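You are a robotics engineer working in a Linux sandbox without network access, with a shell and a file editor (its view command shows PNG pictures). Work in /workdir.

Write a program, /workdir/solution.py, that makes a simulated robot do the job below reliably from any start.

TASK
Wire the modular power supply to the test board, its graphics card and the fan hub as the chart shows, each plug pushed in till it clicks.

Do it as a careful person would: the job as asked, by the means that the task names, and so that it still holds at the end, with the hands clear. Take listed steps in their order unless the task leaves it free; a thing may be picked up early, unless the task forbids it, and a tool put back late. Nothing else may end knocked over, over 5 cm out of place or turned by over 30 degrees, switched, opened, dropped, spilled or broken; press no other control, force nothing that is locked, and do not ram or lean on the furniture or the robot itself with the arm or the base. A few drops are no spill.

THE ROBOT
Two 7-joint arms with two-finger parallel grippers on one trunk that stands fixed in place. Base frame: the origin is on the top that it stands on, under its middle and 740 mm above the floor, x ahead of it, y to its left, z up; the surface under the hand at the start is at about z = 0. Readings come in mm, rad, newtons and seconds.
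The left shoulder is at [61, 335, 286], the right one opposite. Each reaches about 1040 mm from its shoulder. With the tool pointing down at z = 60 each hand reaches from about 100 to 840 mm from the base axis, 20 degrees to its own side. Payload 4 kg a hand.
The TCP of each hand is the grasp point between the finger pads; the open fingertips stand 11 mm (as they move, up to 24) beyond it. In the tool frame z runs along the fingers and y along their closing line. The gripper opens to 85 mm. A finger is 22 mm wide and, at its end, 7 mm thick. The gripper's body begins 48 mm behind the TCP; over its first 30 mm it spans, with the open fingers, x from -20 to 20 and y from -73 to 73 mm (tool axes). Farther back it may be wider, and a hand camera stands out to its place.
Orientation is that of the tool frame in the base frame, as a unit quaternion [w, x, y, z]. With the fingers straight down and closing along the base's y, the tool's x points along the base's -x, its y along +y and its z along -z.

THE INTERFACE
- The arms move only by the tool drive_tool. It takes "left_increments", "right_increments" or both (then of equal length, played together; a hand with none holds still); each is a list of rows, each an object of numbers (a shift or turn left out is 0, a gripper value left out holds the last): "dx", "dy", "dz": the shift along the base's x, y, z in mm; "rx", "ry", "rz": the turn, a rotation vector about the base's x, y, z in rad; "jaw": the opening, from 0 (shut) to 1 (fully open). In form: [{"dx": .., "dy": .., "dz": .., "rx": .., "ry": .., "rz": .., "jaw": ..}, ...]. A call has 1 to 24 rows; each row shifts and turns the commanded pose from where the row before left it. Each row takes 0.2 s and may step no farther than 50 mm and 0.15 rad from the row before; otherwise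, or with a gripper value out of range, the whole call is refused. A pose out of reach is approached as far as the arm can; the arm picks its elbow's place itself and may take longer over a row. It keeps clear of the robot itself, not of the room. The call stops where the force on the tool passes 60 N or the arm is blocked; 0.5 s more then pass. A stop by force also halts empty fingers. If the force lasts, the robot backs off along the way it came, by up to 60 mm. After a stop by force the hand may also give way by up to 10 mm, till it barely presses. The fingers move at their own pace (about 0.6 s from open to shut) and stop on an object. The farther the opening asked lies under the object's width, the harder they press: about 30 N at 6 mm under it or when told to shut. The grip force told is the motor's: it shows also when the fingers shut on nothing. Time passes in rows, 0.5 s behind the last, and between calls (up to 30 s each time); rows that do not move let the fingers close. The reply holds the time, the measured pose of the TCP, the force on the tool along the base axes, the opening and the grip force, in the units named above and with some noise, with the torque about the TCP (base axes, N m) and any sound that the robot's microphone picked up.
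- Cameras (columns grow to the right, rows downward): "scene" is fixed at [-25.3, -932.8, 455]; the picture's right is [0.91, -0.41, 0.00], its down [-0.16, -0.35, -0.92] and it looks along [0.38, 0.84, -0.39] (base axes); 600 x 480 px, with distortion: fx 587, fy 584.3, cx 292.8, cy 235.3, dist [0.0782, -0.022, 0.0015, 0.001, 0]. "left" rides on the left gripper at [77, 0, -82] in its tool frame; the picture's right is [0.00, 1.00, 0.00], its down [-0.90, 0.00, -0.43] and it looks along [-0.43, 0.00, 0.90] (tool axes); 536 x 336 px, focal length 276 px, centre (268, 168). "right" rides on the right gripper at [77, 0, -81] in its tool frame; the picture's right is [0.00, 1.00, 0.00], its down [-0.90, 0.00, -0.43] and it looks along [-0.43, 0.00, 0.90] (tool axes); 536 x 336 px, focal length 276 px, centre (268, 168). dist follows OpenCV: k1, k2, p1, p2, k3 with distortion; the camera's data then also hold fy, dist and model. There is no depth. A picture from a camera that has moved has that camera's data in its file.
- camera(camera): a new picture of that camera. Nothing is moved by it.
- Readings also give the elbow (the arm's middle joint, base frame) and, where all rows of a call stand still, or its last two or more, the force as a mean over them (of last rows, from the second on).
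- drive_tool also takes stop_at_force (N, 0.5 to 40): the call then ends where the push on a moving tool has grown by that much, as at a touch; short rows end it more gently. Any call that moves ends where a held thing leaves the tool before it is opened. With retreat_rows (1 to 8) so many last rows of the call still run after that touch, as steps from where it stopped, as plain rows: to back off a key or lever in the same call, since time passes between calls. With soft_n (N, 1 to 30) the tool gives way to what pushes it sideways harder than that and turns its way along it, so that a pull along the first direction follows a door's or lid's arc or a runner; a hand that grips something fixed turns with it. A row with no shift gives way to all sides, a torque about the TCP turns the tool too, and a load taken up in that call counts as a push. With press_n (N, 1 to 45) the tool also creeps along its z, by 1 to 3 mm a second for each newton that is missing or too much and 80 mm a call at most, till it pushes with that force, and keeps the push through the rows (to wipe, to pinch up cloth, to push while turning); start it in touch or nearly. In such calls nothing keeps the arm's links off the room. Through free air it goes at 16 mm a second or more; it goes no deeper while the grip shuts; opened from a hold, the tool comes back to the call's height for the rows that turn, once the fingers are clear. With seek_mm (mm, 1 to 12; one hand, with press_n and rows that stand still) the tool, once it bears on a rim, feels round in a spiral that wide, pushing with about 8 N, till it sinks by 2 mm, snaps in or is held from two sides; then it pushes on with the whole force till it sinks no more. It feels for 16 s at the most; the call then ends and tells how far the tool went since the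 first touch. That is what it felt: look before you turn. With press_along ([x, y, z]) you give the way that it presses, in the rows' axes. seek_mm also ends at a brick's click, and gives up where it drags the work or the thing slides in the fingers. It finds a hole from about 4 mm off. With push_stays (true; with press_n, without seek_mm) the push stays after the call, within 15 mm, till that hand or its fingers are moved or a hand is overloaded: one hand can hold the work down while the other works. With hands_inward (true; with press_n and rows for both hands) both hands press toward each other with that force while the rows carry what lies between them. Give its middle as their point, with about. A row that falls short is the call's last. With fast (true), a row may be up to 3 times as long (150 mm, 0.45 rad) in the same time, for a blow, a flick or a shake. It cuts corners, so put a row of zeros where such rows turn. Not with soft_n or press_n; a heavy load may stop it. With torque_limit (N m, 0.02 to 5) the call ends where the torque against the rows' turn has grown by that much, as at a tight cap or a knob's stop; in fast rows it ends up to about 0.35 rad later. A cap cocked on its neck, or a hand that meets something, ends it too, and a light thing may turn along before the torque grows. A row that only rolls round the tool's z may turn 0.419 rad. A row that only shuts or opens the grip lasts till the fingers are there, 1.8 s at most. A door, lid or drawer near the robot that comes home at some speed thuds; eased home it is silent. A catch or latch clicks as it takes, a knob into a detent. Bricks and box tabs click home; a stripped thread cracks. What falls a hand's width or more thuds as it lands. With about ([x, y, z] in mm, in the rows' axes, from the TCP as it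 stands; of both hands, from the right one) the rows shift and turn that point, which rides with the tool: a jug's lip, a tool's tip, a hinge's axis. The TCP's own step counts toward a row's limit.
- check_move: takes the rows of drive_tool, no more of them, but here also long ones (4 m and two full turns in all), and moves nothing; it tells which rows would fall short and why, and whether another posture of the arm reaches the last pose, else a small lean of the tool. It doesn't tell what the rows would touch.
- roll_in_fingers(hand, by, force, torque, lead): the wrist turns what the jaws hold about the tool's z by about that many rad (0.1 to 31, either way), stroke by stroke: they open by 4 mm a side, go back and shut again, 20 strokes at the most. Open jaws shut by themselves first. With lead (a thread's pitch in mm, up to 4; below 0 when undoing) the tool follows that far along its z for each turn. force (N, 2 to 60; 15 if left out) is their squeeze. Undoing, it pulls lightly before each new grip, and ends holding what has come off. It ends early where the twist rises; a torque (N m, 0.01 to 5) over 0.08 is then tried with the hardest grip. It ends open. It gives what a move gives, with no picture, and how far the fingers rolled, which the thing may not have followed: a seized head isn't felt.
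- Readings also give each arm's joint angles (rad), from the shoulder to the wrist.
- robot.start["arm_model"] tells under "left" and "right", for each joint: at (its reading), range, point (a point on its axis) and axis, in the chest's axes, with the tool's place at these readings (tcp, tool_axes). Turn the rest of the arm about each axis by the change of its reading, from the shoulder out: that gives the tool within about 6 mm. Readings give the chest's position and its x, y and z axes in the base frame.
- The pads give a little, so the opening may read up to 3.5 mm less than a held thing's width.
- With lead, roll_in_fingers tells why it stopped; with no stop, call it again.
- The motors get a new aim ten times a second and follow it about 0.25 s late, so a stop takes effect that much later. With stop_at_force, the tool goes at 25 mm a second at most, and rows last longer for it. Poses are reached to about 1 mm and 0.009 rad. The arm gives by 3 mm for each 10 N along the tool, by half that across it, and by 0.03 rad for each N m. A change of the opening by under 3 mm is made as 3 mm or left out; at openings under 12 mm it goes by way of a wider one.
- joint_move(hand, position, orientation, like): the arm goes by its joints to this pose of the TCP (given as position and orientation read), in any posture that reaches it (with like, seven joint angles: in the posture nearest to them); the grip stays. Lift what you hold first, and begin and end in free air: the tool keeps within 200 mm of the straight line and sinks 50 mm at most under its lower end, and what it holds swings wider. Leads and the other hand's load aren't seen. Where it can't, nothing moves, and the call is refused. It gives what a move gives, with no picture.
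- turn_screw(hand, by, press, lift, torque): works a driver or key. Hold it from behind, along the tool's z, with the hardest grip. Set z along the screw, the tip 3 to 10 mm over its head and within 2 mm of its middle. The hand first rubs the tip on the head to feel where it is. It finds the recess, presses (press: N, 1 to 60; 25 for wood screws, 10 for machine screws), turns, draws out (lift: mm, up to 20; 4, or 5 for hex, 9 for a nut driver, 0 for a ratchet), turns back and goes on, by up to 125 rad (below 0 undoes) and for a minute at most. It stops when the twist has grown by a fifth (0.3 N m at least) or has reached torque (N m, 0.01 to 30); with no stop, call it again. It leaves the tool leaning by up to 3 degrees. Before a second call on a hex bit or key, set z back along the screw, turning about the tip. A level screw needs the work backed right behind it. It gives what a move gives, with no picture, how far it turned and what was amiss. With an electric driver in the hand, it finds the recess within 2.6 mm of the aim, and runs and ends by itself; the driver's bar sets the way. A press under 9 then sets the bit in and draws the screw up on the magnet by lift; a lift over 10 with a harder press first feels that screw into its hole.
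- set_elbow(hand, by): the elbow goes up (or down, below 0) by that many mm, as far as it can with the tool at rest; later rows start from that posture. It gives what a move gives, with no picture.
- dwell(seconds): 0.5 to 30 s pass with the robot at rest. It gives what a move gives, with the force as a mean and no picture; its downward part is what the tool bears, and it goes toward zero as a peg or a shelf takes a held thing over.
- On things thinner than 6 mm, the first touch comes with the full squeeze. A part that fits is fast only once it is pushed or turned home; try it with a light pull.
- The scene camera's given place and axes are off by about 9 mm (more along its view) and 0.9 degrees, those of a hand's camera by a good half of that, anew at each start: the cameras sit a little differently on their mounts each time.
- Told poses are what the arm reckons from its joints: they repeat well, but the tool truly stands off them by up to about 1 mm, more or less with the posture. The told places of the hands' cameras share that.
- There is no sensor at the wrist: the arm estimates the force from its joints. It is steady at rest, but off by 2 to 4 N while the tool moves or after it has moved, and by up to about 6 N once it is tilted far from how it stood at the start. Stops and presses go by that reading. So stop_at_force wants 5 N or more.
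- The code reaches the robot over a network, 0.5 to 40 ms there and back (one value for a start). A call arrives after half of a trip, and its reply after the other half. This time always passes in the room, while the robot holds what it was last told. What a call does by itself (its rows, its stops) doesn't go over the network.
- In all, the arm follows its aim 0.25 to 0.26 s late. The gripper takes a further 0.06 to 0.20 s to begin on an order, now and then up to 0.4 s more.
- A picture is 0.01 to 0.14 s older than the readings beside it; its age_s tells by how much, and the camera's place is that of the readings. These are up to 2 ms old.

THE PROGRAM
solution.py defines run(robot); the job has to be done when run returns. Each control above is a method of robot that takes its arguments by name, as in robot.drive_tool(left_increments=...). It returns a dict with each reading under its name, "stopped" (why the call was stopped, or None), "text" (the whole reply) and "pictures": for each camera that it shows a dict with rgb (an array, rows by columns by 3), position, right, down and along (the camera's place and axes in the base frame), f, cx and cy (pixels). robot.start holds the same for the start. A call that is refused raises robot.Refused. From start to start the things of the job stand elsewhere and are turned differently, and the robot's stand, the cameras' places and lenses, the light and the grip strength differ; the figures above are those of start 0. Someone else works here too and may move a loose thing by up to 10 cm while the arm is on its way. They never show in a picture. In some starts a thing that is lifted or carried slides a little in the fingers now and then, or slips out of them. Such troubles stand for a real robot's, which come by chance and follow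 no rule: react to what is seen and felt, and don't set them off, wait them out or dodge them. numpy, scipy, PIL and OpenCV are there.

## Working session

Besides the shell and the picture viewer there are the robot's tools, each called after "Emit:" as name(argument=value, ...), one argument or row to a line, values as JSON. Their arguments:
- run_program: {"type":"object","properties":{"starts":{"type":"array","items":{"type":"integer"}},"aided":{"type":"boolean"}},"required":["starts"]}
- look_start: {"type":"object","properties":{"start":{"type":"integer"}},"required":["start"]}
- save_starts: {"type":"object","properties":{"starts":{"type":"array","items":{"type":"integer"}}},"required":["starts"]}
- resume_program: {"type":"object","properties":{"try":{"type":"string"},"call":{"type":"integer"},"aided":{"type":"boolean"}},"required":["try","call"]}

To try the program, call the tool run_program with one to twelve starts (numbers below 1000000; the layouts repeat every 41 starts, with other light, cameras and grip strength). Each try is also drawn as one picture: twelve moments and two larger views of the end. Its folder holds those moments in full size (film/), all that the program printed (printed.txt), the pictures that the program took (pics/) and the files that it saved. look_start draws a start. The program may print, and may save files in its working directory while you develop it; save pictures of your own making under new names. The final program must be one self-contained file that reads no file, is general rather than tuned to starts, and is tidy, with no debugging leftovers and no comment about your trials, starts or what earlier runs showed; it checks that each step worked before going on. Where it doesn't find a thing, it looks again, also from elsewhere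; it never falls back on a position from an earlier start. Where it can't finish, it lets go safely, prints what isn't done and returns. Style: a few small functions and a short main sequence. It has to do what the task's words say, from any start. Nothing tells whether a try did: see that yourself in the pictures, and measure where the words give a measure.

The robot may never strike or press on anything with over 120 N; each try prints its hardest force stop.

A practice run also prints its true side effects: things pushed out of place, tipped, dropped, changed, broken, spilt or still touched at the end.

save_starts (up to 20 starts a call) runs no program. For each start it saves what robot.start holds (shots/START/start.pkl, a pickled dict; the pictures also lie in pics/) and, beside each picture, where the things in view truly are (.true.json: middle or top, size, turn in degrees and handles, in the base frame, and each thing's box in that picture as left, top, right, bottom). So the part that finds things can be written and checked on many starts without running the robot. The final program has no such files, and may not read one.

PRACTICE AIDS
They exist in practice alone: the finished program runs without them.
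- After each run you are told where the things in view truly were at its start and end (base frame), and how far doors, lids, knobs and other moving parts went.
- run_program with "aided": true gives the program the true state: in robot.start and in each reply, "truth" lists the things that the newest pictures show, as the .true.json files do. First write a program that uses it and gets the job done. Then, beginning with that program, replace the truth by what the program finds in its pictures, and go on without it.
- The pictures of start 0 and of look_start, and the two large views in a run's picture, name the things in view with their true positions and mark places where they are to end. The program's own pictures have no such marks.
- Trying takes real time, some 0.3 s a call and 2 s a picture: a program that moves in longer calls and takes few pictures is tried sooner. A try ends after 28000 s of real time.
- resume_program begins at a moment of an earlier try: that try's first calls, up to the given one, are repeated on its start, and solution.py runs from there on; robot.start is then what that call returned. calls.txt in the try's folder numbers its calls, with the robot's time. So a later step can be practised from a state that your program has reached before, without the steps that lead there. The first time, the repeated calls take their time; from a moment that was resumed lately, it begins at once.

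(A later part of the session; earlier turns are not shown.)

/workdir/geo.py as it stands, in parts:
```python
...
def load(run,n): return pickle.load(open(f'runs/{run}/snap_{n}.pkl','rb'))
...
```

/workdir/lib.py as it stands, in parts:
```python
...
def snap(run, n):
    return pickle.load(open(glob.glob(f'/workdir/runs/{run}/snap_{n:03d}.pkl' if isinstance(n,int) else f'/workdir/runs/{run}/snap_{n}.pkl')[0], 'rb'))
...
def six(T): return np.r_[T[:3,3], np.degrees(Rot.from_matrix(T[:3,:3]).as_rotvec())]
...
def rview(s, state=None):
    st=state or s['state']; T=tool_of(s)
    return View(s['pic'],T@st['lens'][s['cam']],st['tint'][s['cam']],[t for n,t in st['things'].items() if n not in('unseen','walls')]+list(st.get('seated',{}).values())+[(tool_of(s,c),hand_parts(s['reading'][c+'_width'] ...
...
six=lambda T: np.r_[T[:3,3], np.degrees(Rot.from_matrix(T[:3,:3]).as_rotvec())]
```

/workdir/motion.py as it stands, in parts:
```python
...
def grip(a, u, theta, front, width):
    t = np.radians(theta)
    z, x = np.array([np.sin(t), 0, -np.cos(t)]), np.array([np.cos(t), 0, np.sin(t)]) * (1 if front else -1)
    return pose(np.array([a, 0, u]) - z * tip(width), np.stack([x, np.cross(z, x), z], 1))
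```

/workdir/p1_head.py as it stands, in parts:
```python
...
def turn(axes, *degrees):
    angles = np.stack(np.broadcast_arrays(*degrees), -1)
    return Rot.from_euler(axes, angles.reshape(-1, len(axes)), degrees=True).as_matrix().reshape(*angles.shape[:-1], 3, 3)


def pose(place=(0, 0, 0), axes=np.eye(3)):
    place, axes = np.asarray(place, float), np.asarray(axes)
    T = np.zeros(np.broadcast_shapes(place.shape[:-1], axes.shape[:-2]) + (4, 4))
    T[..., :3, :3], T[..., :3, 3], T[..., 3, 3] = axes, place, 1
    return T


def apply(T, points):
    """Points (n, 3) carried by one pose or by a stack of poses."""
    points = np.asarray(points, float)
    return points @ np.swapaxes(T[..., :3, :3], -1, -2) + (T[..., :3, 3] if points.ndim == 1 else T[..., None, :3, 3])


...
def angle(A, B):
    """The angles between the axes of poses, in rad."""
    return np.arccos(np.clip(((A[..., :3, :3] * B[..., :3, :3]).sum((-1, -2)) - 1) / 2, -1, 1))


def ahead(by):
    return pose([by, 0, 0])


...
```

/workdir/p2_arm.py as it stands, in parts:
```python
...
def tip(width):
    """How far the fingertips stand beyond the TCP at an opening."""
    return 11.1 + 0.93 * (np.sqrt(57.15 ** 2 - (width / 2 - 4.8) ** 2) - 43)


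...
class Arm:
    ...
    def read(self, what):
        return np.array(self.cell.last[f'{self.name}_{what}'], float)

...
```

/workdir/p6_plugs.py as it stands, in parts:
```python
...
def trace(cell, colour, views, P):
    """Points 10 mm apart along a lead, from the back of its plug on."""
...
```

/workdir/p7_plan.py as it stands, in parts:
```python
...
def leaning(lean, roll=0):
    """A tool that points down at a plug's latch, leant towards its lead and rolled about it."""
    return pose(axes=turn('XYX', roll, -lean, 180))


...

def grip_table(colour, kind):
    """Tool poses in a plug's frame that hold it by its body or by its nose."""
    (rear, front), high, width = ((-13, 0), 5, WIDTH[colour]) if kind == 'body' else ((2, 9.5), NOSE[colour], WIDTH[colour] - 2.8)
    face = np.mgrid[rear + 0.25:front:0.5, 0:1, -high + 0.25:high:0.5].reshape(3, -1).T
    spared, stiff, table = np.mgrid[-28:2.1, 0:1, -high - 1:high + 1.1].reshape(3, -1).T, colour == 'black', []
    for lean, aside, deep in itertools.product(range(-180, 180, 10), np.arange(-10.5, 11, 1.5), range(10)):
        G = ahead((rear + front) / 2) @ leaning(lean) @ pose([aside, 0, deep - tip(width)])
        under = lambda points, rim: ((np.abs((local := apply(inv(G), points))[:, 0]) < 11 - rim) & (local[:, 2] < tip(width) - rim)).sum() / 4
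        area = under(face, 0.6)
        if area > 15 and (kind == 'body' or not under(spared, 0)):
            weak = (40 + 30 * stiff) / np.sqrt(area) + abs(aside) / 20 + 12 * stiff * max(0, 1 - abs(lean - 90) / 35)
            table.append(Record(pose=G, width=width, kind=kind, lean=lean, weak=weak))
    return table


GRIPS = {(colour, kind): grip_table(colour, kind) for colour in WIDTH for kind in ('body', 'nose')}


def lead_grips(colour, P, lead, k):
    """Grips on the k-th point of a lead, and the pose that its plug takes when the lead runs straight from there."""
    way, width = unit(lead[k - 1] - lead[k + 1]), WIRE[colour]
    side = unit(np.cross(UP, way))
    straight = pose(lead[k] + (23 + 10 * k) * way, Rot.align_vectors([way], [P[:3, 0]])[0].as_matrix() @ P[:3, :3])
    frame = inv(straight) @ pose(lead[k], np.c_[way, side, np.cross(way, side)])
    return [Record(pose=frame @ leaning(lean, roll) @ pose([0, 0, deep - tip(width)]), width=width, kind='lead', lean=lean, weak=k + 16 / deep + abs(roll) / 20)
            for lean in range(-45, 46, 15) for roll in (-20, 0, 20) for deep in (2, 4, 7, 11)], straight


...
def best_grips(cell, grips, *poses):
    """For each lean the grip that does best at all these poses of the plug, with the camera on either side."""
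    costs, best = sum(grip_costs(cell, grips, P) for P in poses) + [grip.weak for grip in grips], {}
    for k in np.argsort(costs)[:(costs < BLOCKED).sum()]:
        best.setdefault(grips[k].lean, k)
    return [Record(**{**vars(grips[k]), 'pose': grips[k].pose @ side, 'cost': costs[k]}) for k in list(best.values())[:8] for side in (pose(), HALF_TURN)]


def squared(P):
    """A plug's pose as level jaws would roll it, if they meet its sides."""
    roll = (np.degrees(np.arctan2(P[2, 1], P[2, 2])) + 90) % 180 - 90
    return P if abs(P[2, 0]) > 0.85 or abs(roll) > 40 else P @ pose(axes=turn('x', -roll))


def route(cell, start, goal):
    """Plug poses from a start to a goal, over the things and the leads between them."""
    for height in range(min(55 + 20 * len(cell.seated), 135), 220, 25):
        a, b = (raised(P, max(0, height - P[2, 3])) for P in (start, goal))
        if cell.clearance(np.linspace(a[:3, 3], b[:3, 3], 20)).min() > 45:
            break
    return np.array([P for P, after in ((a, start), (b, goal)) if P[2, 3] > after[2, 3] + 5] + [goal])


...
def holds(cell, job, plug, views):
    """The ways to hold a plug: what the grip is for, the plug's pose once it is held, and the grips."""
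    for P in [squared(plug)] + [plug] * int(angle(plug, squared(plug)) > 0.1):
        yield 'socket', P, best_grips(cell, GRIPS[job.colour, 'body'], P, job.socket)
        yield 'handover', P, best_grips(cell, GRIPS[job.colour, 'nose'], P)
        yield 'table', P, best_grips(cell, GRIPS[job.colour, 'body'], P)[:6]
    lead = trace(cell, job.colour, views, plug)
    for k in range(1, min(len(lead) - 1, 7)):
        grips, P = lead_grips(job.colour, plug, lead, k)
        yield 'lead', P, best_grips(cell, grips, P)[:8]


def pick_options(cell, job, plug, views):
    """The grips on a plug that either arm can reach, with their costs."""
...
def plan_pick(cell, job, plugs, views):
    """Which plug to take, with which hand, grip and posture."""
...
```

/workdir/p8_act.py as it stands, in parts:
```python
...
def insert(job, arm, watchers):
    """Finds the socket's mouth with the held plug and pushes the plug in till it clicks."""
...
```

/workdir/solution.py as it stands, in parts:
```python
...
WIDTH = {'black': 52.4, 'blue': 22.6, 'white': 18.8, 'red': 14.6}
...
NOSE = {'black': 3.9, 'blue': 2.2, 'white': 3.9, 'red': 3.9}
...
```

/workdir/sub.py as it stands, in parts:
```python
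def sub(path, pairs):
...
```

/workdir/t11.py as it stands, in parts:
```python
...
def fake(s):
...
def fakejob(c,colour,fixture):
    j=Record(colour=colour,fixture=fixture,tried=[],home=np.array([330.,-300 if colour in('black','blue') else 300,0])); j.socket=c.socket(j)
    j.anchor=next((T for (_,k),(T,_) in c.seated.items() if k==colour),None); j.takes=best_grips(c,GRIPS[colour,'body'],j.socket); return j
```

```bash
cd /workdir && cat p8_act.py dbg.py t21.py t11.py lg2.sh
```

```text
# ---------------------------------------------------------------- handling plugs

SQUARE, ASKEW, DANGLING = np.array([[2.5, 0.7, 2.5, 1.5, 8, 1.5], [2.5, 1, 2.5, 8, 8, 8], [3, 8, 8, 15, 15, 15]])
HOPS = (((0, 0), (0, 1.8), (0, -1.8)), ((0, 0), (0, 3.2), (0, -3.2), (1.6, 0), (-1.6, 0)), ((0, 0), (1.5, 2), (-1.5, -2), (1.5, -2), (-1.5, 2)))


def depth(job, P):
    """How far a plug's nose is in the socket; very negative if it is not before it."""
    x, y, z = (inv(job.socket) @ P)[:3, 3]
    return x + 9.5 if np.hypot(y, z) < 8 and angle(P, job.socket) < 0.4 else -100


def close_on(arm, grip, plug, held):
    """Shuts the jaws on a plug or its lead. They bring it to the pose `held`, unless they catch it by its edges."""
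    extra = arm.jaws(0) - grip.width
    if not -4 < extra < 4.5:
        arm.jaws(grip.width + 2 * PLAY)
        raise Trouble('the jaws missed the plug')
    doubt = DANGLING if grip.kind == 'lead' else ASKEW if extra > 0.9 else SQUARE
    arm.grip = Record(pose=inv(plug if doubt is ASKEW else held) @ arm.tool, width=arm.width, kind=grip.kind, doubt=doubt)


def release(arm):
    arm.jaws(arm.grip.width + 2 * PLAY)
    arm.grip = None


def check_hold(arm):
    if arm.width < max(arm.grip.width - 4.5, 1):
        arm.grip = None
        raise Trouble('the plug slipped out of the fingers')


def gauge(job, arm, views, wider=1):
    """Corrects the grip by how the plug is seen to sit in the fingers."""
    check_hold(arm)
    arm.grip.pose = inv(refit(job.colour, views, arm.plug, wider * arm.grip.doubt)) @ arm.tool


def pick(cell, job, plugs, views):
    """Takes one of the plugs, off the table or out of the socket. Returns the arm that holds it."""
    choice = plan_pick(cell, job, plugs, views)
    arm, grip, job.near = choice.arm, choice.grip, choice.plug[:3, 3]
    print(' pick', choice.use, arm.name, grip.kind, grip.lean, round(grip.pose[0, 3]), six(choice.plug), round(choice.total))  # dbg
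    job.tried.append((grip.kind, (arm.name, grip.lean)))
    arm.other.retire()
    arm.jaws(grip.width + 2 * PLAY)
    arm.reach(choice.held @ grip.pose @ back(60), choice.postures[0])
    arm.shift(choice.held @ grip.pose @ back(30))
    seen = refit(job.colour, views := [arm.see()], choice.plug, [0.8, 0.8, 0.4, 2, 2, 2])
    if np.dot(quality(PLUGS[job.colour], views, seen), [4, 1]) < -0.05:
        raise Trouble('the plug is no longer there')
    plug, held = (pose(change(choice.plug, seen)[0]) @ P for P in (choice.plug, choice.held))
    arm.shift(held @ grip.pose @ back(15))
    arm.ease(held @ grip.pose)
    close_on(arm, grip, plug, held)
    arm.shift(pose(-20 * job.socket[:3, 0] if depth(job, plug) > -2 else [0, 0, 25 + 25 * (grip.kind == 'lead')]) @ arm.tool, 10)
    check_hold(arm)
    if grip.kind == 'lead':
        gauge(job, arm, [arm.see()])
    return arm


def hand_over(job, giver):
    """Passes the plug to the other hand and returns that arm."""
    taker, plan = giver.other, plan_handover(job, giver, giver.grip, giver.plug, giver.joints, 30)
    if plan.cost >= BLOCKED:
        raise Trouble('the plug must be taken anew')
    print(' handover', round(plan.cost), six(plan.place))  # dbg
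    giver.follow(*route(giver.cell, giver.plug, plan.place) @ giver.grip.pose)
    check_hold(giver)
    taker.jaws(WIDTH[job.colour] + 3 * PLAY)
    taker.reach(standoff(plan.tool), plan.posture)
    for gap in (25, 12):
        gauge(job, giver, [giver.see(), taker.see()])
        costs = take_costs(job, giver.grip) + [15 * angle(giver.plug @ take.pose, plan.tool) for take in job.takes]
        if costs.min() >= BLOCKED:
            raise Trouble('the plug has turned in the fingers')
        take, P = job.takes[np.argmin(costs)], giver.plug
        taker.shift(P @ take.pose @ back(gap))
    print('  take', take.lean, take.pose[:3, 0].round(1), round(hands_apart(giver.grip, take), 1))  # dbg
    away = P @ ahead(12 * (giver.grip.kind == 'nose')) @ giver.grip.pose @ back(20)
    taker.ease(P @ take.pose)
    close_on(taker, take, P, P)
    release(giver)
    giver.shift(away)
    giver.withdraw()
    giver.retire()
    check_hold(taker)
    return taker


def bring(job, arm):
    """Carries the held plug before its socket. Returns the arms whose cameras look at both."""
    socket = job.socket
    _, *way, last = approach(arm.cell, arm.plug, socket) @ arm.grip.pose
    arm.follow(*way, then=[last])
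    check_hold(arm)
    side = socket[:3, 1] * np.sign(socket[:3, 1] @ (arm.other.shoulder - socket[:3, 3]))
    with suppress(Trouble):
        arm.other.look(apply(socket, [(-26, 0, 0), (-22, 0, 0), (-10, 0, 0), (-1, 0, 0)]), 185, side + 0.2 * socket[:3, 2] + [0, 0, 0.35])
        return [arm, arm.other]
    return [arm]


def line_up(job, arm, watchers, gaps, wider):
    """Steers the held plug up to the socket's mouth by pictures that are made to agree on where the socket is."""
    for gap in gaps:
        views = [watcher.see() for watcher in watchers]
        sockets = [locate_socket(job, arm, view) for view in views]
        job.socket = sockets[0]
        print('  sockets', *[six(inv(arm.cell.socket(job)) @ T)[:3] for T in sockets])  # dbg
        gauge(job, arm, [view.among(arm.cell.known(), job.socket @ inv(T)) for view, T in zip(views, sockets)], wider)
        print('  off', six(inv(job.socket) @ arm.plug))  # dbg
        arm.shift(job.socket @ ahead(-9.5 - gap) @ arm.grip.pose)


def unload(arm, idle):
    """Gives way until the hand bears no more than `idle`."""
    for _ in range(8):
        if norm(arm.force - idle) < 4:
            break
        arm.drive([dict(zip(('dx', 'dy', 'dz'), (0.4 * (arm.force - idle)).tolist()))])


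def press(job, arm, forces):
    """Pushes into the socket ever harder, until the click. Tells whether it was heard."""
    for force in forces:
        if not arm.cell.heard('snap', job.since):
            arm.drive([{}] * 5, press_n=force, press_along=job.socket[:3, 0].tolist())
    return arm.cell.heard('snap', job.since)


def enter(job, arm, hops, idle):
    """Feels for the socket's mouth at small offsets across it. Tells whether the plug's nose went in."""
    for y, z in hops:
        aim = job.socket @ pose([0, y, z])
        arm.shift(aim @ ahead(-12.5) @ arm.grip.pose)
        arm.shift(aim @ arm.grip.pose, 1, stop_at_force=6)
        d = depth(job, arm.plug)  # dbg
        press(job, arm, [12])
        print(' hop', y, z, round(d, 1), round(depth(job, arm.plug), 1), (inv(job.socket) @ arm.plug)[1:3, 3].round(1))  # dbg
        check_hold(arm)
        if depth(job, arm.plug) > 1.6:
            return True
        unload(arm, idle)
        arm.shift(pose(-3 * job.socket[:3, 0]) @ arm.tool)
    return False


def push_from_behind(job, arm):
    """Pushes a plug that sticks in its socket home, with the corners of the fingers against the middle of its back."""
    held, wide, rear = inv(job.socket) @ arm.tool, arm.grip.width, min(depth(job, arm.plug), 6) - 22.7
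    width, lean = max(wide - 16, WIRE[job.colour] + 2), np.degrees(np.arctan2(held[0, 2], -held[2, 2]))
    tool = leaning(np.clip((lean + 90) % 360 - 90, 10, 170)) @ (HALF_TURN if held[1, 1] > 0 else pose())
    tool = pose([0, 0, 2 * np.sign(tool[2, 2])]) @ tool @ pose([-11 * np.sign(tool[0, 0]), 0, -tip(width)])
    release(arm)
    arm.shift(job.socket @ ahead(rear - 8) @ tool)
    arm.jaws(width)
    idle = arm.force
    arm.shift(job.socket @ ahead(rear - 5) @ tool)
    arm.shift(job.socket @ ahead(-11) @ tool, 1.5, stop_at_force=6)
    d = [(inv(job.socket) @ arm.tool @ inv(tool))[0, 3] + 22.7]  # dbg
    press(job, arm, (20, 30, 38, 45))
    print(' wedge', np.round(d + [(inv(job.socket) @ arm.tool @ inv(tool))[0, 3] + 22.7], 1), arm.cell.heard('snap', job.since))  # dbg
    unload(arm, idle)
    arm.jaws(wide + 2 * PLAY)


def insert(job, arm, watchers):
    """Finds the socket's mouth with the held plug and pushes the plug in till it clicks."""
    job.since = len(arm.cell.sounds)
    for tries, hops in enumerate(HOPS):
        line_up(job, arm, watchers, (9, 3, 3)[:3 - bool(tries)], 1 + tries / 2)
        idle = arm.force
        note('ready', job.colour, arm.plug)  # dbg
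        if enter(job, arm, hops, idle):
            break
    else:
        raise Trouble('the plug did not find the socket')
    clicked = press(job, arm, (20, 27))
    print(' depth', round(depth(job, arm.plug), 1), clicked)  # dbg
    unload(arm, idle)
    if clicked:
        release(arm)
    else:
        push_from_behind(job, arm)
    if not arm.cell.heard('snap', job.since):
        raise Trouble('the plug did not click')


def lay_down(job, arm):
    check_hold(arm)
    if depth(job, arm.plug) > -20:
        arm.shift(pose(-25 * job.socket[:3, 0]) @ arm.tool)
    *way, last = plan_lay_down(job, arm)
    arm.follow(*way)
    job.near = arm.plug[:3, 3]
    print(' laid', six(last @ inv(arm.grip.pose)))  # dbg
    arm.shift(last, 3, stop_at_force=8)


def free_hands(cell, job):
    """Lays down what the hands still hold and brings the arms to their waiting places, the idle one first."""
    for arm in sorted(cell.arms, key=lambda arm: (arm.grip is not None, -arm.width)):
        if arm.grip:
            with suppress(Trouble):
                lay_down(job, arm)
        for attempt in range(3):
            with suppress(Trouble):
                if arm.grip:
                    release(arm)
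                if attempt or arm.room(apply(arm.tool, arm.fingers)).min() < 45 or arm.width < 10:
                    arm.jaws(max(arm.width, 25))
                    arm.withdraw()
                arm.retire()
                break


def connect(cell, job):
    """One attempt to put a plug of the job's lead into the job's socket."""
    job.views = measure_fixture(cell, job)
    job.socket = cell.socket(job)
    job.anchor = next((T for (_, colour), (T, _) in cell.seated.items() if colour == job.colour), None)
    job.takes = best_grips(cell, GRIPS[job.colour, 'body'], job.socket)
    stuck = plug_in_socket(job, job.views) if job.tried else None
    arm = pick(cell, job, *(find_plugs(cell, job) if stuck is None else ([stuck], job.views)))
    if plan_direct(job, arm, arm.grip, arm.plug, arm.joints) >= BLOCKED:
        arm = hand_over(job, arm)
    insert(job, arm, bring(job, arm))
    cell.seated[job.fixture, job.colour] = cell.socket(job), plug_parts(job.colour)
    if job.colour == 'black' and job.anchor is not None:
        cell.keep_out.append((cell.things['power supply'][0], BLACK_LOOP))


def run(robot):
    cell = Cell(robot)
    survey(cell)
    near = {colour: np.array([330., 300 * side, 0]) for colour, side in zip(WIDTH, (-1, -1, 1, 1))}
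    homes = dict(near)
    for colour, fixture in (('black', 'power supply'), ('black', 'test board'), ('blue', 'power supply'), ('blue', 'fan hub'),
                            ('white', 'test board'), ('white', 'power supply'), ('red', 'test board'), ('red', 'power supply')):
        job = Record(colour=colour, fixture=fixture, near=near[colour], home=homes[colour], tried=[])
        for attempt in range(3):
            print(' JOB', colour, fixture, attempt)  # dbg
            try:
                connect(cell, job)
                near[colour] = (job.near + job.socket[:3, 3]) / 2 * [1, 1, 0]
                print(f'ok {colour[:3]}-{fixture[0]}')  # dbg
                break
            except Trouble as trouble:
                print(f'{colour[:3]}-{fixture[0]}: {trouble}')
            finally:
                free_hands(cell, job)

import pickle, time, traceback, warnings
warnings.filterwarnings('ignore')
class Logger:
    """development wrapper: logs each call, saves pictures with readings and truth"""
    def __init__(self, robot):
        self.r, self.start, self.Refused, self.last, self.n, self.k = robot, robot.start, robot.Refused, robot.start, 0, 0
        self.truth = robot.start.get('truth'); self.alltruth = {}; self.cell = None; self.notes = []
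    def refresh(self, cam):
        self.camera(camera=cam); return ''
    def record(self, name, kw, r):
        slim = lambda r: r and {k: v for k, v in r.items() if k not in ('pictures', 'arm_model', 'truth')}
        with open('calls.pkl', 'ab') as f: pickle.dump((self.k, name, kw, slim(self.last), slim(r)), f)
    def state(self):
        c = self.cell
        return c and dict(things=dict(c.things), seated=dict(c.seated), keep_out=list(c.keep_out), lens={a.name: a.lens for a in c.arms}, tint={a.name: a.tint for a in c.arms}, rest={a.name: a.rest for a in c.arms}, grip={a.name: a.grip for a in c.arms}, call=self.k)
    def __getattr__(self, name):
        def f(**kw):
            self.k += 1
            try:
                r = getattr(self.r, name)(**kw)
            except self.r.Refused as e:
                self.record(name, kw, None); print(f'    #{self.k} REFUSED', name, str(e)[:300]); raise
            if name != 'camera': self.record(name, kw, r)
            if name == 'camera':
                pickle.dump(dict(cam=kw['camera'], pic=r['pictures'][kw['camera']], reading={k: v for k, v in self.last.items() if k not in ('pictures', 'arm_model')}, truth=r.get('truth'), state=self.state()), open(f'snap_{self.n:03d}.pkl', 'wb'))
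                self.truth = r.get('truth')
                for nm in {t['name'] for t in self.truth or []}: self.alltruth[nm] = [t for t in self.truth if t['name'] == nm]
                print(f'    #{self.k} snap {self.n} {kw["camera"]}'); self.n += 1
                return r
            self.last = r
            h = kw.get('hand') or ('left' if 'left_increments' in kw else 'right')
            opts = {k: (np.round(v, 2).tolist() if k == 'press_along' else v) for k, v in kw.items() if k not in ('hand', 'position', 'orientation', 'like') and not k.endswith('increments')}
            extra = {k: v for k, v in r.items() if not k.startswith(('left', 'right', 'chest', 'stop', 'hardest')) and k not in ('t', 'text', 'pictures', 'truth')}
            if name == 'joint_move':
                print(f'    #{self.k} jm', h[0], r['t'], r[h + '_position'], 'e', round(float(norm(np.subtract(r[h + '_position'], kw['position']))), 1), 'q', np.round(r[h + '_joint angles'], 1).tolist(), 'dq', round(float(np.abs(np.subtract(r[h + '_joint angles'], kw['like'])).max()), 2), 'F', r[h + '_contact_force'], 'w', r[h + '_width'], (r['stopped'] or '')[:200], extra or '')
            else:
                print(f'    #{self.k} dr', h[0], r['t'], r[h + '_position'], 'F', r[h + '_contact_force'], 'T', r[h + '_ft_torque'], 'w', r[h + '_width'], r[h + '_gripper_force'], opts or '', (r['stopped'] or '')[:110], extra or '')
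            return r
        return f

def six(T): return np.r_[T[:3, 3], np.degrees(Rot.from_matrix(T[:3, :3]).as_rotvec())].round(1)
np.set_printoptions(suppress=True, precision=2, linewidth=200, legacy='1.25')
def note(what, colour, P, *more):
    ts = [t for t in LOG.truth or [] if t['name'].startswith(colour) and 'plug' in t['name']]
    c = apply(P, [-8.8, 0, 1.8]); txt = ''
    if ts:
        t = min(ts, key=lambda t: norm(c - t['centre']))
        txt = f"| truth-est {((t['centre'] - c) @ P[:3, :3]).round(1)} yaw {t['yaw'] + 90} tilt {t['tilt']} z {t['foot_top_z']}"
    ypr = Rot.from_matrix(P[:3, :3]).as_euler('ZYX', degrees=True).round().astype(int)
    print(' ', what, colour, P[:3, 3].round(1), ypr, *more, txt)
    LOG.notes.append((LOG.n - 1, what, colour, P)); pickle.dump(LOG.notes, open('notes.pkl', 'wb'))
_init = Cell.__init__
def _hook(self, robot):
    _init(self, robot); robot.cell = self
Cell.__init__ = _hook
def restore(robot, state):
    robot.start.setdefault('pictures', {}).update({n: dict(position=[0, 0, 0], right=[1, 0, 0], down=[0, 1, 0], along=[0, 0, 1]) for n in ('left', 'right')})
    cell = Cell(robot); cell.things, cell.seated, cell.keep_out = dict(state['things']), dict(state['seated']), list(state['keep_out'])
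    for a in cell.arms:
        a.lens, a.tint, a.rest, a.grip = state['lens'][a.name], state['tint'][a.name], state.get('rest', {}).get(a.name, a.joints), state.get('grip', {}).get(a.name)
    return cell
_run = run
def run(robot):
    global LOG
    import sys
    out = sys.stdout
    sys.stdout = open('log.txt', 'w', buffering=1)
    LOG = Logger(robot)
    try:
        _run(LOG)
    except Exception:
        print(traceback.format_exc())
    sys.stdout.close(); sys.stdout = out
    text = open('log.txt').read()
    print(text.count('\nok '), 'ok;', text.count("'pop"), 'pops;', '; '.join(l[:60] for l in text.split('\n') if l and not l.startswith((' ', 'ok', 'bench')))[-330:])
from t11 import *
import io,contextlib
for run in sys.argv[1:]:
    L=open(f'runs/{run}/log.txt').read().split('\n'); N=[k for k in pickle.load(open(f'runs/{run}/notes.pkl','rb')) if k[1]=='plug']; job=None; done=set()
    for l in L:
        if l.startswith('    #') and ' snap ' in l: last=int(l.split()[2])
        if l.startswith(' JOB'): job=l.split()
        if l.startswith(' pick') or 'no hand can' in l:
            if job[-1]!='0': continue
            s=snap(run,last); c=fake(s); j=fakejob(c,job[1],' '.join(job[2:4])); Ps=[k[3] for k in N if k[0]==last]
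            vs=[rview(snap(run,n)) for n in (last-1,last)]; t=time.time(); buf=io.StringIO()
            try:
                with contextlib.redirect_stdout(buf): o=plan_pick(c,j,Ps,vs)
                print(run,job[1:3],'->',o.use,o.arm.name,o.grip.lean,o.grip.pose[:3,0].round(1),'x',round(o.grip.pose[0,3]),'cost',round(o.cost),round(o.effort),round(o.total),'roll',round(np.degrees(np.arctan2(o.plug[2,1],o.plug[2,2]))),f'{time.time()-t:.0f}s',flush=True)
            except Trouble as e: print(run,job,e)
from lib import *
def fake(s):
    c=Cell.__new__(Cell); c.last=dict(s['reading']); st=s['state']; th=st['things']
    if 'seated' in st: c.things,c.seated,c.keep_out=dict(th),dict(st['seated']),list(st['keep_out'])
    else:
        c.things={k:v for k,v in th.items() if isinstance(k,str) and k!='walls'}; c.seated={k:v for k,v in th.items() if isinstance(k,tuple)}; c.keep_out=[th['walls']]
        if len(c.seated)>=2: c.keep_out.append((th['power supply'][0],BLACK_LOOP))
    c.last['pictures']={n:dict(position=[0,0,0],right=[1,0,0],down=[0,1,0],along=[0,0,1]) for n in ('left','right')}
    c.left,c.right=c.arms=Arm(c,'left'),Arm(c,'right')
    for a in c.arms:
        a.lens=st['lens'][a.name]; a.tint=st['tint'][a.name]
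        a.rest=st['rest'][a.name] if 'rest' in st else np.array([.8,-.3,.5,2,.1,1.4,2.7] if a.side>0 else [-1.4,.6,-2.3,2,.4,1.6,2.2])
    return c
def fakejob(c,colour,fixture):
    j=Record(colour=colour,fixture=fixture,tried=[],home=np.array([330.,-300 if colour in('black','blue') else 300,0])); j.socket=c.socket(j)
    j.anchor=next((T for (_,k),(T,_) in c.seated.items() if k==colour),None); j.takes=best_grips(c,GRIPS[colour,'body'],j.socket); return j
#!/bin/bash
grep -E '^ (pick|depth|laid|JOB|handover)|^  ready|^[a-zA-Z]' runs/$1/log.txt | sed -E 's/^  ready [a-z]+ \[[^]]*\] \[[^]]*\] +\| truth-est/  rdy/; s/ z \[.*//; s/ +/ /g;' | awk '/^ JOB/{printf "\n"; next} {printf "%s |", substr($0,1,75)}'; echo
```

```bash
cd /workdir && cat lib.py && cat > t22.py <<'E'
from t11 import *
import io,contextlib
def case(run,colour,fixture):
    L=open(f'runs/{run}/log.txt').read().split('\n'); N=[k for k in pickle.load(open(f'runs/{run}/notes.pkl','rb')) if k[1]=='plug']
    for l in L:
        if l.startswith('    #') and ' snap ' in l: last=int(l.split()[2])
        if l.startswith(' JOB'): job=l.split()
        if (l.startswith(' pick') or 'no hand can' in l) and job[1]==colour and ' '.join(job[2:4])==fixture:
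            s=snap(run,last); c=fake(s); j=fakejob(c,colour,fixture); Ps=[k[3] for k in N if k[0]==last]
            return c,j,Ps,[rview(snap(run,n)) for n in (last-1,last)],last
if __name__=='__main__':
    c,j,Ps,vs,last=case(*sys.argv[1:4])
    B=c.things['power supply'][0]
    print('snap',last,'bench',six(B))
    for P in Ps:
        print('plug in bench',six(inv(B)@P), P[:3,:3].round(2).tolist())
        lead=trace(c,j.colour,vs,P); print(apply(inv(B),lead).round())
        for use,H,grips in holds(c,j,P,vs):
            print(use,len(grips),[(g.lean,round(g.cost,1)) for g in grips[::2]])
        for o in pick_options(c,j,P,vs): print('   ',o.use,o.arm.name,o.grip.lean,round(o.cost,1),round(o.effort,1))
    try: plan_pick(c,j,Ps,vs)
    except Trouble as e: print(e)
E
python t22.py 017_start3 red "power supply"; python t22.py 017_start17 red "power supply"
```

```text
import pickle, glob, time, sys
for _p in ('p1_head.py','p2_arm.py','p3_vision.py','p4_things.py','p5_cell.py','p6_plugs.py','p7_plan.py','p8_act.py'):
    try: exec(open('/workdir/'+_p).read())
    except FileNotFoundError: pass
from mont import mont
np.set_printoptions(suppress=True, precision=2, linewidth=200)
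def snap(run, n):
    return pickle.load(open(glob.glob(f'/workdir/runs/{run}/snap_{n:03d}.pkl' if isinstance(n,int) else f'/workdir/runs/{run}/snap_{n}.pkl')[0], 'rb'))
def tool_of(s, cam=None):
    cam=cam or s['cam']; r=s['reading']
    return pose(r[cam+'_position'], Rot.from_quat(np.roll(r[cam+'_orientation'],-1)).as_matrix())
def six(T): return np.r_[T[:3,3], np.degrees(Rot.from_matrix(T[:3,:3]).as_rotvec())]
def project(view,P):
    q=apply(inv(view.camera),np.atleast_2d(P)); return q[:,:2]/q[:,2:]*view.focus+view.centre
def draw(view, items, centre=None, half=60, s=4, gamma=0.7, hw=None):
    """items: (shape, T[, colour])"""
    c=project(view, centre)[0] if centre is not None else np.array(view.centre)
    hw=hw or half
    M=np.array([[s,0,(hw-c[0])*s],[0,s,(half-c[1])*s]],float)
    im=cv2.warpAffine(view.picture['rgb'],M,(int(2*hw*s),int(2*half*s)),flags=cv2.INTER_CUBIC)
    im=(255*(im/255.)**gamma).astype(np.uint8)
    for it in items:
        sh,T=it[:2]; col=it[2] if len(it)>2 else (0,255,0)
        f=sh.facing(apply(inv(T),view.camera[:3,3])[None])[0]
        m=(f>0.02)&(sh.areas==0)
        for p in project(view,apply(T,sh.points[m])):
            q=(M@np.r_[p,1]).round().astype(int)
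            if abs(q).max()<1e4: cv2.circle(im,tuple(int(k) for k in q),1,col,-1)
    return im
ST=[0,3,5,9,12,14,17,20,21,25,26,38]
def calib(snaps):
    views=[View(s['pic'],inv(tool_of(s))@told(s['pic']),(0,0)) for s in snaps]
    w=snaps[0]['reading'][snaps[0]['cam']+'_width']
    seeds=nudge(random.normal(size=(400,6))*[4,4,6,0,0,0],np.zeros(3))
    P,W=fit(Shape(pads(w),2.),views,seeds,[1,1,1,.2,.2,.2],fading(1.5,24),straying(np.eye(4),[6,6,6,.4,.4,.4]))
    return inv(views[0].camera)@inv(P[0])@views[0].camera
def truth_pose(t):
    R=turn('z',t['yaw']+90); return pose(np.array(t['centre'])+R@[9,0,-2],R)
def mkview(s,M,tint,known=()):
    return View(s['pic'],told(s['pic'])@M,tint,[(tool_of(s,c),hand_parts(s['reading'][c+'_width'])) for c in ('left','right')]+list(known))
def snaps(run):
    return [pickle.load(open(f,'rb')) for f in sorted(glob.glob(f'/workdir/runs/{run}/snap_[0-9]*.pkl'))]
def tags(run):
    d={}
    for l in open(f'/workdir/runs/{run}/log.txt'):
        if l.startswith(' TAG'): d.setdefault(l.split()[1],[]).append(int(l.split()[2]))
    return d
RUNS=["014_start3","015_start9","015_start12","015_start17","015_start25"]
def tune(parts, obs, step=1., rng=2., rounds=2, skip=(), sym=()):
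    """obs: list of (view, T). coordinate search on the bounds of each box"""
    def score(ps):
        sh=Shape(ps,step); return sum(v.score(sh,T[None,None],0.15)[0].item() for v,T in obs)
    for r in range(rounds):
        for i,p in enumerate(parts):
            for side in ('low','high'):
                for k in range(3):
                    if (i,side,k) in skip: continue
                    a=getattr(p,side); x0=a[k]; ds=np.linspace(-rng,rng,9)/(1+r*1.5); sc=[]
                    for d in ds:
                        a[k]=x0+d; sc.append(score(parts) if (p.high>p.low).all() else -1e9)
                    a[k]=x0+ds[np.argmax(np.array(sc)-1e-3*abs(ds)*sc[4])]
    for p in parts: print(p.colour,np.c_[p.low,p.high].round(1).tolist())
class FakeCell(Cell):
    def __init__(self, things): self.things=things
def rview(s, state=None):
    st=state or s['state']; T=tool_of(s)
    return View(s['pic'],T@st['lens'][s['cam']],st['tint'][s['cam']],[t for n,t in st['things'].items() if n not in('unseen','walls')]+list(st.get('seated',{}).values())+[(tool_of(s,c),hand_parts(s['reading'][c+'_width'])) for c in ('left','right')])
def note(*a): pass
six=lambda T: np.r_[T[:3,3], np.degrees(Rot.from_matrix(T[:3,:3]).as_rotvec())]
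snap 154 bench [462.43 -92.35   0.     0.     0.    -0.07]
plug in bench [-188.94  331.62    9.4    84.22  112.62   22.12] [[-0.16, 0.74, 0.65], [0.93, 0.33, -0.14], [-0.32, 0.58, -0.75]]
[[-185.  310.   17.]
 [-184.  301.   21.]
 [-183.  292.   25.]
 [-181.  283.   28.]
 [-180.  274.   32.]
 [-178.  264.   35.]
 [-176.  255.   39.]
 [-175.  246.   43.]
 [-173.  237.   46.]]
socket 0 []
handover 8 [(170, np.float64(8.5)), (160, np.float64(8.5)), (150, np.float64(8.6)), (-180, np.float64(9.6))]
table 6 [(150, np.float64(4.4)), (-170, np.float64(4.5)), (-180, np.float64(4.5))]
socket 0 []
handover 0 []
table 0 []
lead 0 []
lead 0 []
lead 0 []
lead 0 []
lead 4 [(30, np.float64(15.7)), (15, np.float64(16.1))]
lead 0 []
no hand can get at the red plug
snap 213 bench [ 511.08 -144.21    0.      0.      0.     -0.02]
plug in bench [-147.67  322.99   16.42  -94.54  -58.29   70.6 ] [[0.2, 0.13, -0.97], [0.93, -0.34, 0.14], [-0.31, -0.93, -0.19]]
[[-152.  302.   23.]
 [-154.  292.   27.]
 [-156.  283.   30.]
 [-159.  274.   33.]
 [-161.  265.   37.]
 [-163.  256.   40.]
 [-164.  246.   44.]
 [-165.  237.   48.]
 [-166.  228.   51.]]
socket 0 []
handover 0 []
table 0 []
lead 0 []
lead 0 []
lead 0 []
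lead 0 []
lead 0 []
lead 0 []
no hand can get at the red plug
```

```bash
cd /workdir && cat ms.py && python ms.py 017_start17 "[212,213]" 2 1.6 && cp v/a.png v/b.png && python ms.py 017_start3 "[153,154]" 2 1.6 && python -c "
from PIL import Image
a,b=Image.open('v/a.png'),Image.open('v/b.png'); c=Image.new('RGB',(a.width,a.height*2)); c.paste(a,(0,0)); c.paste(b,(0,a.height)); c.save('v/a.png')"
```

```text
import sys
exec(open('/workdir/lib.py').read())
run=sys.argv[1]; ns=eval(sys.argv[2]); cols=int(sys.argv[3]); sc=float(sys.argv[4]) if len(sys.argv)>4 else 1
ims=[]
for n in ns:
    im=(255*(snap(run,n)['pic']['rgb']/255.)**0.75).astype(np.uint8); im=cv2.resize(im,None,fx=sc,fy=sc,interpolation=cv2.INTER_AREA)
    cv2.putText(im,str(n),(3,14),0,.5,(255,255,0),1); ims.append(im)
mont(ims,cols,'/workdir/v/a.png')
```

View /workdir/v/a.png

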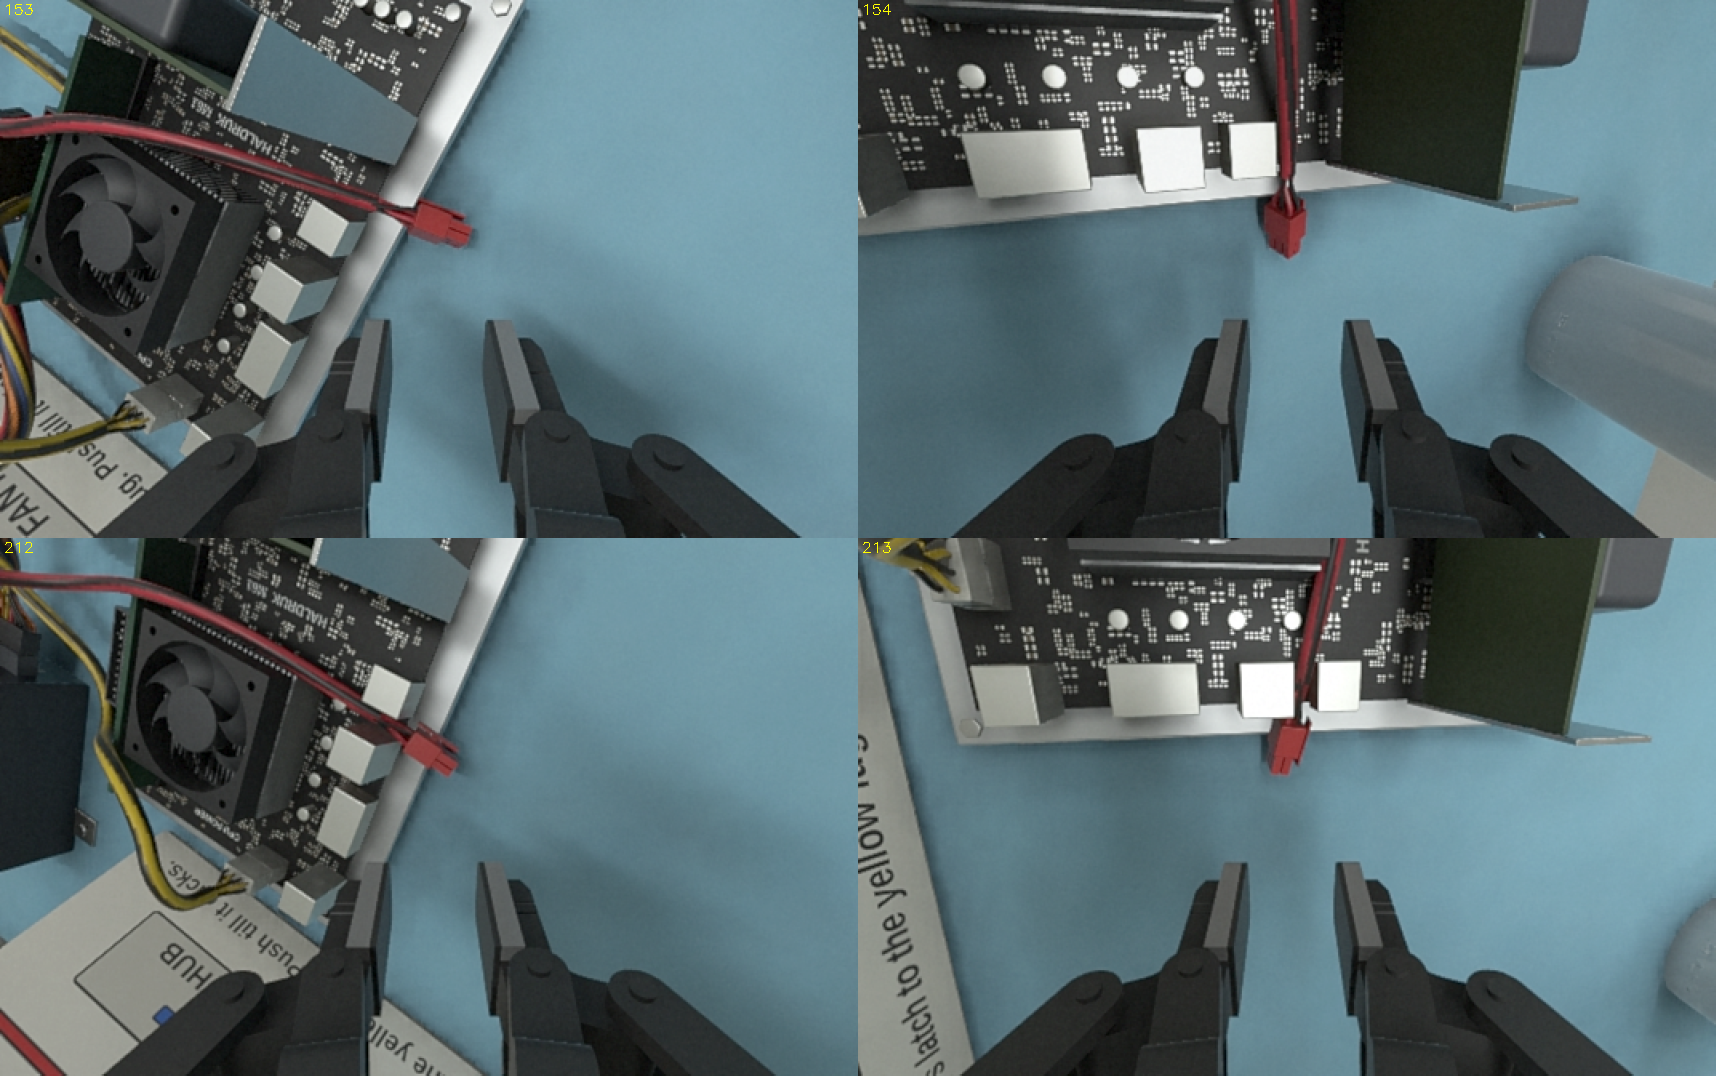

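```bash
cd /workdir && cat sub.py && cat > /tmp/e.py <<'E'
import sys; sys.path.insert(0,'/workdir')
from sub import sub
sub('p7_plan.py', [
(('def grip_table','def lead_grips'), '''def grip_table(colour, kind):
    """Tool poses in a plug's frame that hold it by the sides of its body, by the sides of its nose, or flat by its nose and latch."""
    half, nose, stiff = WIDTH[colour] / 2, NOSE[colour], colour == 'black'
    (rear, front), high, width, frame = {'body': ((-13, 0), 5, 2 * half, pose()), 'nose': ((2, 9.5), nose, 2 * half - 2.8, pose()),
                                         'flat': ((2, 8), 3.5, nose + 8.6, pose([0, 0, 4.3 - nose / 2], turn('x', 90)))}[kind]
    face = np.mgrid[rear + 0.25:front:0.5, 0:1, -high + 0.25:high:0.5].reshape(3, -1).T
    spared, table = np.mgrid[-28:2.1, 0:1, -high - 1:high + 1.1].reshape(3, -1).T, []
    for lean, aside, deep in itertools.product(range(-180, 180, 10), np.arange(-10.5, 11, 1.5), range(10)):
        G = ahead((rear + front) / 2) @ leaning(lean) @ pose([aside, 0, deep - tip(width)])
        under = lambda points, rim: ((np.abs((local := apply(inv(G), points))[:, 0]) < 11 - rim) & (local[:, 2] < tip(width) - rim)).sum() / 4
        area = under(face, 0.6)
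        if area > 15 and (kind == 'body' or not under(spared, 0)):
            weak = (40 + 30 * stiff) / np.sqrt(area) + abs(aside) / 20 + 12 * stiff * max(0, 1 - abs(lean - 90) / 35)
            table.append(Record(pose=frame @ G, width=width, kind=kind, lean=lean, weak=weak))
    return table


GRIPS = {(colour, kind): grip_table(colour, kind) for colour in WIDTH for kind in ('body', 'nose', 'flat')}


'''),
(('def squared','def route'), '''def squared(P, offset=0):
    """A plug's poses in jaws that meet its sides, or its faces with an offset of 90 degrees: as level jaws would roll it, and as it is."""
    roll = (np.degrees(np.arctan2(P[2, 1], P[2, 2])) + offset + 90) % 180 - 90
    return [P] if abs(P[2, 0]) > 0.85 or abs(roll) > 40 else [P @ pose(axes=turn('x', -roll))] + [P] * int(abs(roll) > 6)


'''),
('''    for P in [squared(plug)] + [plug] * int(angle(plug, squared(plug)) > 0.1):
''','''    for P in squared(plug, 90):
        yield 'handover', P, best_grips(cell, GRIPS[job.colour, 'flat'], P)
    for P in squared(plug):
'''),
])
E
python /tmp/e.py; python t22.py 017_start3 red "power supply"; python t22.py 017_start17 red "power supply"; python t22.py 017_start9 red "power supply"; python t22.py 017_start3 white "power supply"
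```

```text
def sub(path, pairs):
    s=open(path).read()
    for a,b in pairs:
        if isinstance(a,tuple):
            i=s.index(a[0]); j=s.index(a[1],i) if a[1] else len(s); s=s[:i]+b+s[j:]
        else:
            assert a in s,(path,a); s=s.replace(a,b)
    open(path,'w').write(s)
snap 154 bench [462.43 -92.35   0.     0.     0.    -0.07]
plug in bench [-188.94  331.62    9.4    84.22  112.62   22.12] [[-0.16, 0.74, 0.65], [0.93, 0.33, -0.14], [-0.32, 0.58, -0.75]]
[[-185.  310.   17.]
 [-184.  301.   21.]
 [-183.  292.   25.]
 [-181.  283.   28.]
 [-180.  274.   32.]
 [-178.  264.   35.]
 [-176.  255.   39.]
 [-175.  246.   43.]
 [-173.  237.   46.]]
handover 0 []
socket 0 []
handover 8 [(170, np.float64(8.5)), (160, np.float64(8.5)), (150, np.float64(8.6)), (-180, np.float64(9.6))]
table 6 [(150, np.float64(4.4)), (-170, np.float64(4.5)), (-180, np.float64(4.5))]
socket 0 []
handover 0 []
table 0 []
lead 0 []
lead 0 []
lead 0 []
lead 0 []
lead 4 [(30, np.float64(15.7)), (15, np.float64(16.1))]
lead 0 []
no hand can get at the red plug
snap 213 bench [ 511.08 -144.21    0.      0.      0.     -0.02]
plug in bench [-147.67  322.99   16.42  -94.54  -58.29   70.6 ] [[0.2, 0.13, -0.97], [0.93, -0.34, 0.14], [-0.31, -0.93, -0.19]]
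[[-152.  302.   23.]
 [-154.  292.   27.]
 [-156.  283.   30.]
 [-159.  274.   33.]
 [-161.  265.   37.]
 [-163.  256.   40.]
 [-164.  246.   44.]
 [-165.  237.   48.]
 [-166.  228.   51.]]
handover 12 [(0, np.float64(7.8)), (10, np.float64(7.9)), (-10, np.float64(8.8)), (20, np.float64(9.9)), (-20, np.float64(11.1)), (-30, np.float64(13.0))]
handover 8 [(10, np.float64(7.9)), (0, np.float64(9.3)), (20, np.float64(9.5)), (-10, np.float64(12.5))]
socket 0 []
handover 0 []
table 0 []
lead 0 []
lead 0 []
lead 0 []
lead 0 []
lead 0 []
lead 0 []
    handover left 0 59.2 2.0
    handover right 0 59.2 10.1
    handover left 0 59.2 0.6
    handover right 0 59.2 16.0
    handover left 10 59.3 3.0
    handover right 10 59.3 6.8
    handover left 10 59.3 0.9
    handover right 10 59.3 11.1
    handover left -10 60.3 1.7
    handover left -10 60.3 0.8
    handover left 20 61.4 5.8
    handover right 20 61.4 6.0
    handover left 20 61.4 3.1
    handover right 20 61.4 6.7
    handover left -20 62.6 1.6
    handover left -20 62.6 1.3
    handover left -30 64.4 3.3
    handover left -30 64.4 3.8
    handover left 10 54.4 9.3
    handover left 10 54.4 7.6
    handover left 0 55.8 9.7
    handover left 0 55.8 8.8
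    handover left 20 56.0 9.3
    handover left 20 56.0 8.8
    handover left -10 59.0 7.6
    handover left -10 59.0 8.8
  option handover left 0 [-1. -0. -0.] 14 59.2 0.6 86.7
  option handover left 10 [-1.   0.2 -0. ] 10 59.3 0.9 87.6
  option handover left -10 [-1.  -0.2 -0. ] 17 60.3 0.8 84.0
  option handover left 0 [1. 0. 0.] 14 59.2 2.0 83.5
  option handover left -10 [ 1.   0.2 -0. ] 17 60.3 1.7 84.4
  option handover right 10 [ 1.  -0.2  0. ] 10 59.3 6.8 96.0
  option handover right 20 [ 0.9 -0.3  0. ] 10 61.4 6.0 88.4
  option handover right 20 [-0.9  0.3 -0. ] 10 61.4 6.7 88.8
  option handover right 0 [1. 0. 0.] 14 59.2 10.1 100.3
  option handover right 10 [-1.   0.2 -0. ] 10 59.3 11.1 90.5
snap 231 bench [ 412.49 -193.37    0.      0.      0.     -0.45]
plug in bench [-123.57  326.64   14.21 -116.74  -68.69   84.14] [[0.11, 0.42, -0.9], [0.8, -0.58, -0.18], [-0.6, -0.7, -0.4]]
[[-126.  309.   29.]
 [-126.  301.   35.]
 [-127.  294.   42.]
 [-128.  286.   48.]
 [-129.  278.   54.]
 [-130.  270.   59.]
 [-132.  261.   64.]
 [-133.  253.   69.]
 [-134.  244.   74.]]
handover 4 [(20, np.float64(11.0)), (10, np.float64(11.2))]
handover 0 []
socket 0 []
handover 0 []
table 0 []
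lead 0 []
lead 0 []
lead 0 []
lead 4 [(45, np.float64(12.8)), (30, np.float64(13.2))]
lead 8 [(45, np.float64(8.1)), (30, np.float64(8.8)), (-15, np.float64(8.9)), (-30, np.float64(9.0))]
lead 8 [(15, np.float64(10.2)), (-15, np.float64(10.8)), (30, np.float64(10.8)), (0, np.float64(10.9))]
    lead left 45 57.3 3.3
    lead right 45 57.3 1.7
    lead left 45 57.3 1.9
    lead right 45 57.3 4.3
    lead left 30 61.1 3.5
    lead right 30 61.1 2.0
    lead left 30 61.1 0.4
    lead right 30 61.1 3.3
    lead left 45 56.2 3.3
    lead right 45 56.2 1.7
    lead left 45 56.2 2.9
    lead right 45 56.2 5.4
    lead left -30 57.1 8.7
    lead left -30 57.1 11.0
    lead left 15 58.8 3.8
    lead right 15 58.8 5.7
    lead left 15 58.8 1.5
    lead right 15 58.8 7.2
    lead left 30 59.5 3.5
    lead right 30 59.5 1.8
    lead left 30 59.5 0.4
    lead right 30 59.5 3.2
    lead left 0 59.5 7.9
    lead left 0 59.5 7.3
  option lead left 30 [-0.9  0.4  0.3] -82 57.8 0.4 168.0
  option lead left 30 [-0.9  0.4  0.2] -93 59.6 0.4 169.7
  option lead left 15 [-1.   0.2  0.1] -87 58.8 1.4 169.6
  option lead left 45 [-0.7  0.6  0.4] -77 58.3 2.4 169.5
  option lead left 45 [ 0.7 -0.6 -0.4] -82 57.3 3.5 169.0
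  option lead right 45 [ 0.7 -0.6 -0.4] -82 57.3 1.7 168.2
  option lead right 30 [ 0.9 -0.4 -0.3] -82 57.8 1.9 168.8
  option lead right 45 [ 0.7 -0.6 -0.4] -77 58.3 1.8 169.2
  option lead right 30 [-0.9  0.4  0.3] -82 57.8 3.1 169.4
  option lead right 30 [ 0.9 -0.4 -0.2] -93 59.6 1.8 170.5
snap 106 bench [460.8  -92.64   0.     0.     0.    -0.02]
plug in bench [-143.86  355.98   10.28  -55.6   -31.67   79.06] [[0.16, -0.56, -0.82], [0.97, -0.09, 0.24], [-0.21, -0.83, 0.52]]
[[-148.  334.   14.]
 [-149.  324.   16.]
 [-150.  314.   17.]
 [-152.  304.   18.]
 [-153.  294.   19.]
 [-154.  284.   20.]
 [-156.  275.   21.]
 [-157.  265.   22.]
 [-158.  255.   24.]]
handover 10 [(10, np.float64(7.7)), (0, np.float64(8.8)), (20, np.float64(9.4)), (-10, np.float64(11.9)), (-60, np.float64(12.4))]
handover 0 []
socket 0 []
handover 0 []
table 0 []
lead 8 [(-30, np.float64(4.4)), (-15, np.float64(4.7)), (-45, np.float64(5.5)), (0, np.float64(6.5))]
lead 0 []
lead 0 []
lead 0 []
lead 0 []
lead 0 []
    handover left 10 64.4 9.8
    handover left 10 64.4 6.7
    handover left 0 65.5 8.3
    handover left 0 65.5 5.8
    handover left 20 64.9 9.0
    handover left 20 64.9 6.0
    handover left -10 68.7 5.6
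    handover left -10 68.7 3.6
    lead left -30 48.0 4.3
    lead left -30 48.0 2.9
    lead left -15 48.5 8.2
    lead left -15 48.5 6.1
    lead left 0 50.4 10.7
    lead left 0 50.4 7.8
    lead left -45 51.0 5.5
    lead left -45 51.0 4.9
  option handover left 20 [-0.9  0.3 -0. ] 8 64.9 6.0 167.9
  option handover left 10 [-1.   0.2 -0. ] 11 64.4 6.7 167.7
  option handover left 0 [-1. -0. -0.] 14 65.5 5.8 96.2
  option handover left -10 [-1.  -0.2 -0. ] 18 68.7 3.6 95.7
  option handover left 0 [1. 0. 0.] 14 65.5 8.3 94.3
  option lead left -30 [-0.9 -0.4  0.3] -24 48.0 3.6 159.8
  option lead left -30 [ 0.9  0.4 -0.3] -24 48.0 4.8 160.4
  option lead left -45 [-0.7 -0.6  0.4] -24 49.8 4.9 162.2
  option lead left -15 [-1.  -0.2  0.1] -29 48.2 6.6 161.5
  option lead left -15 [ 1.   0.2 -0.1] -29 48.2 8.7 162.6
```

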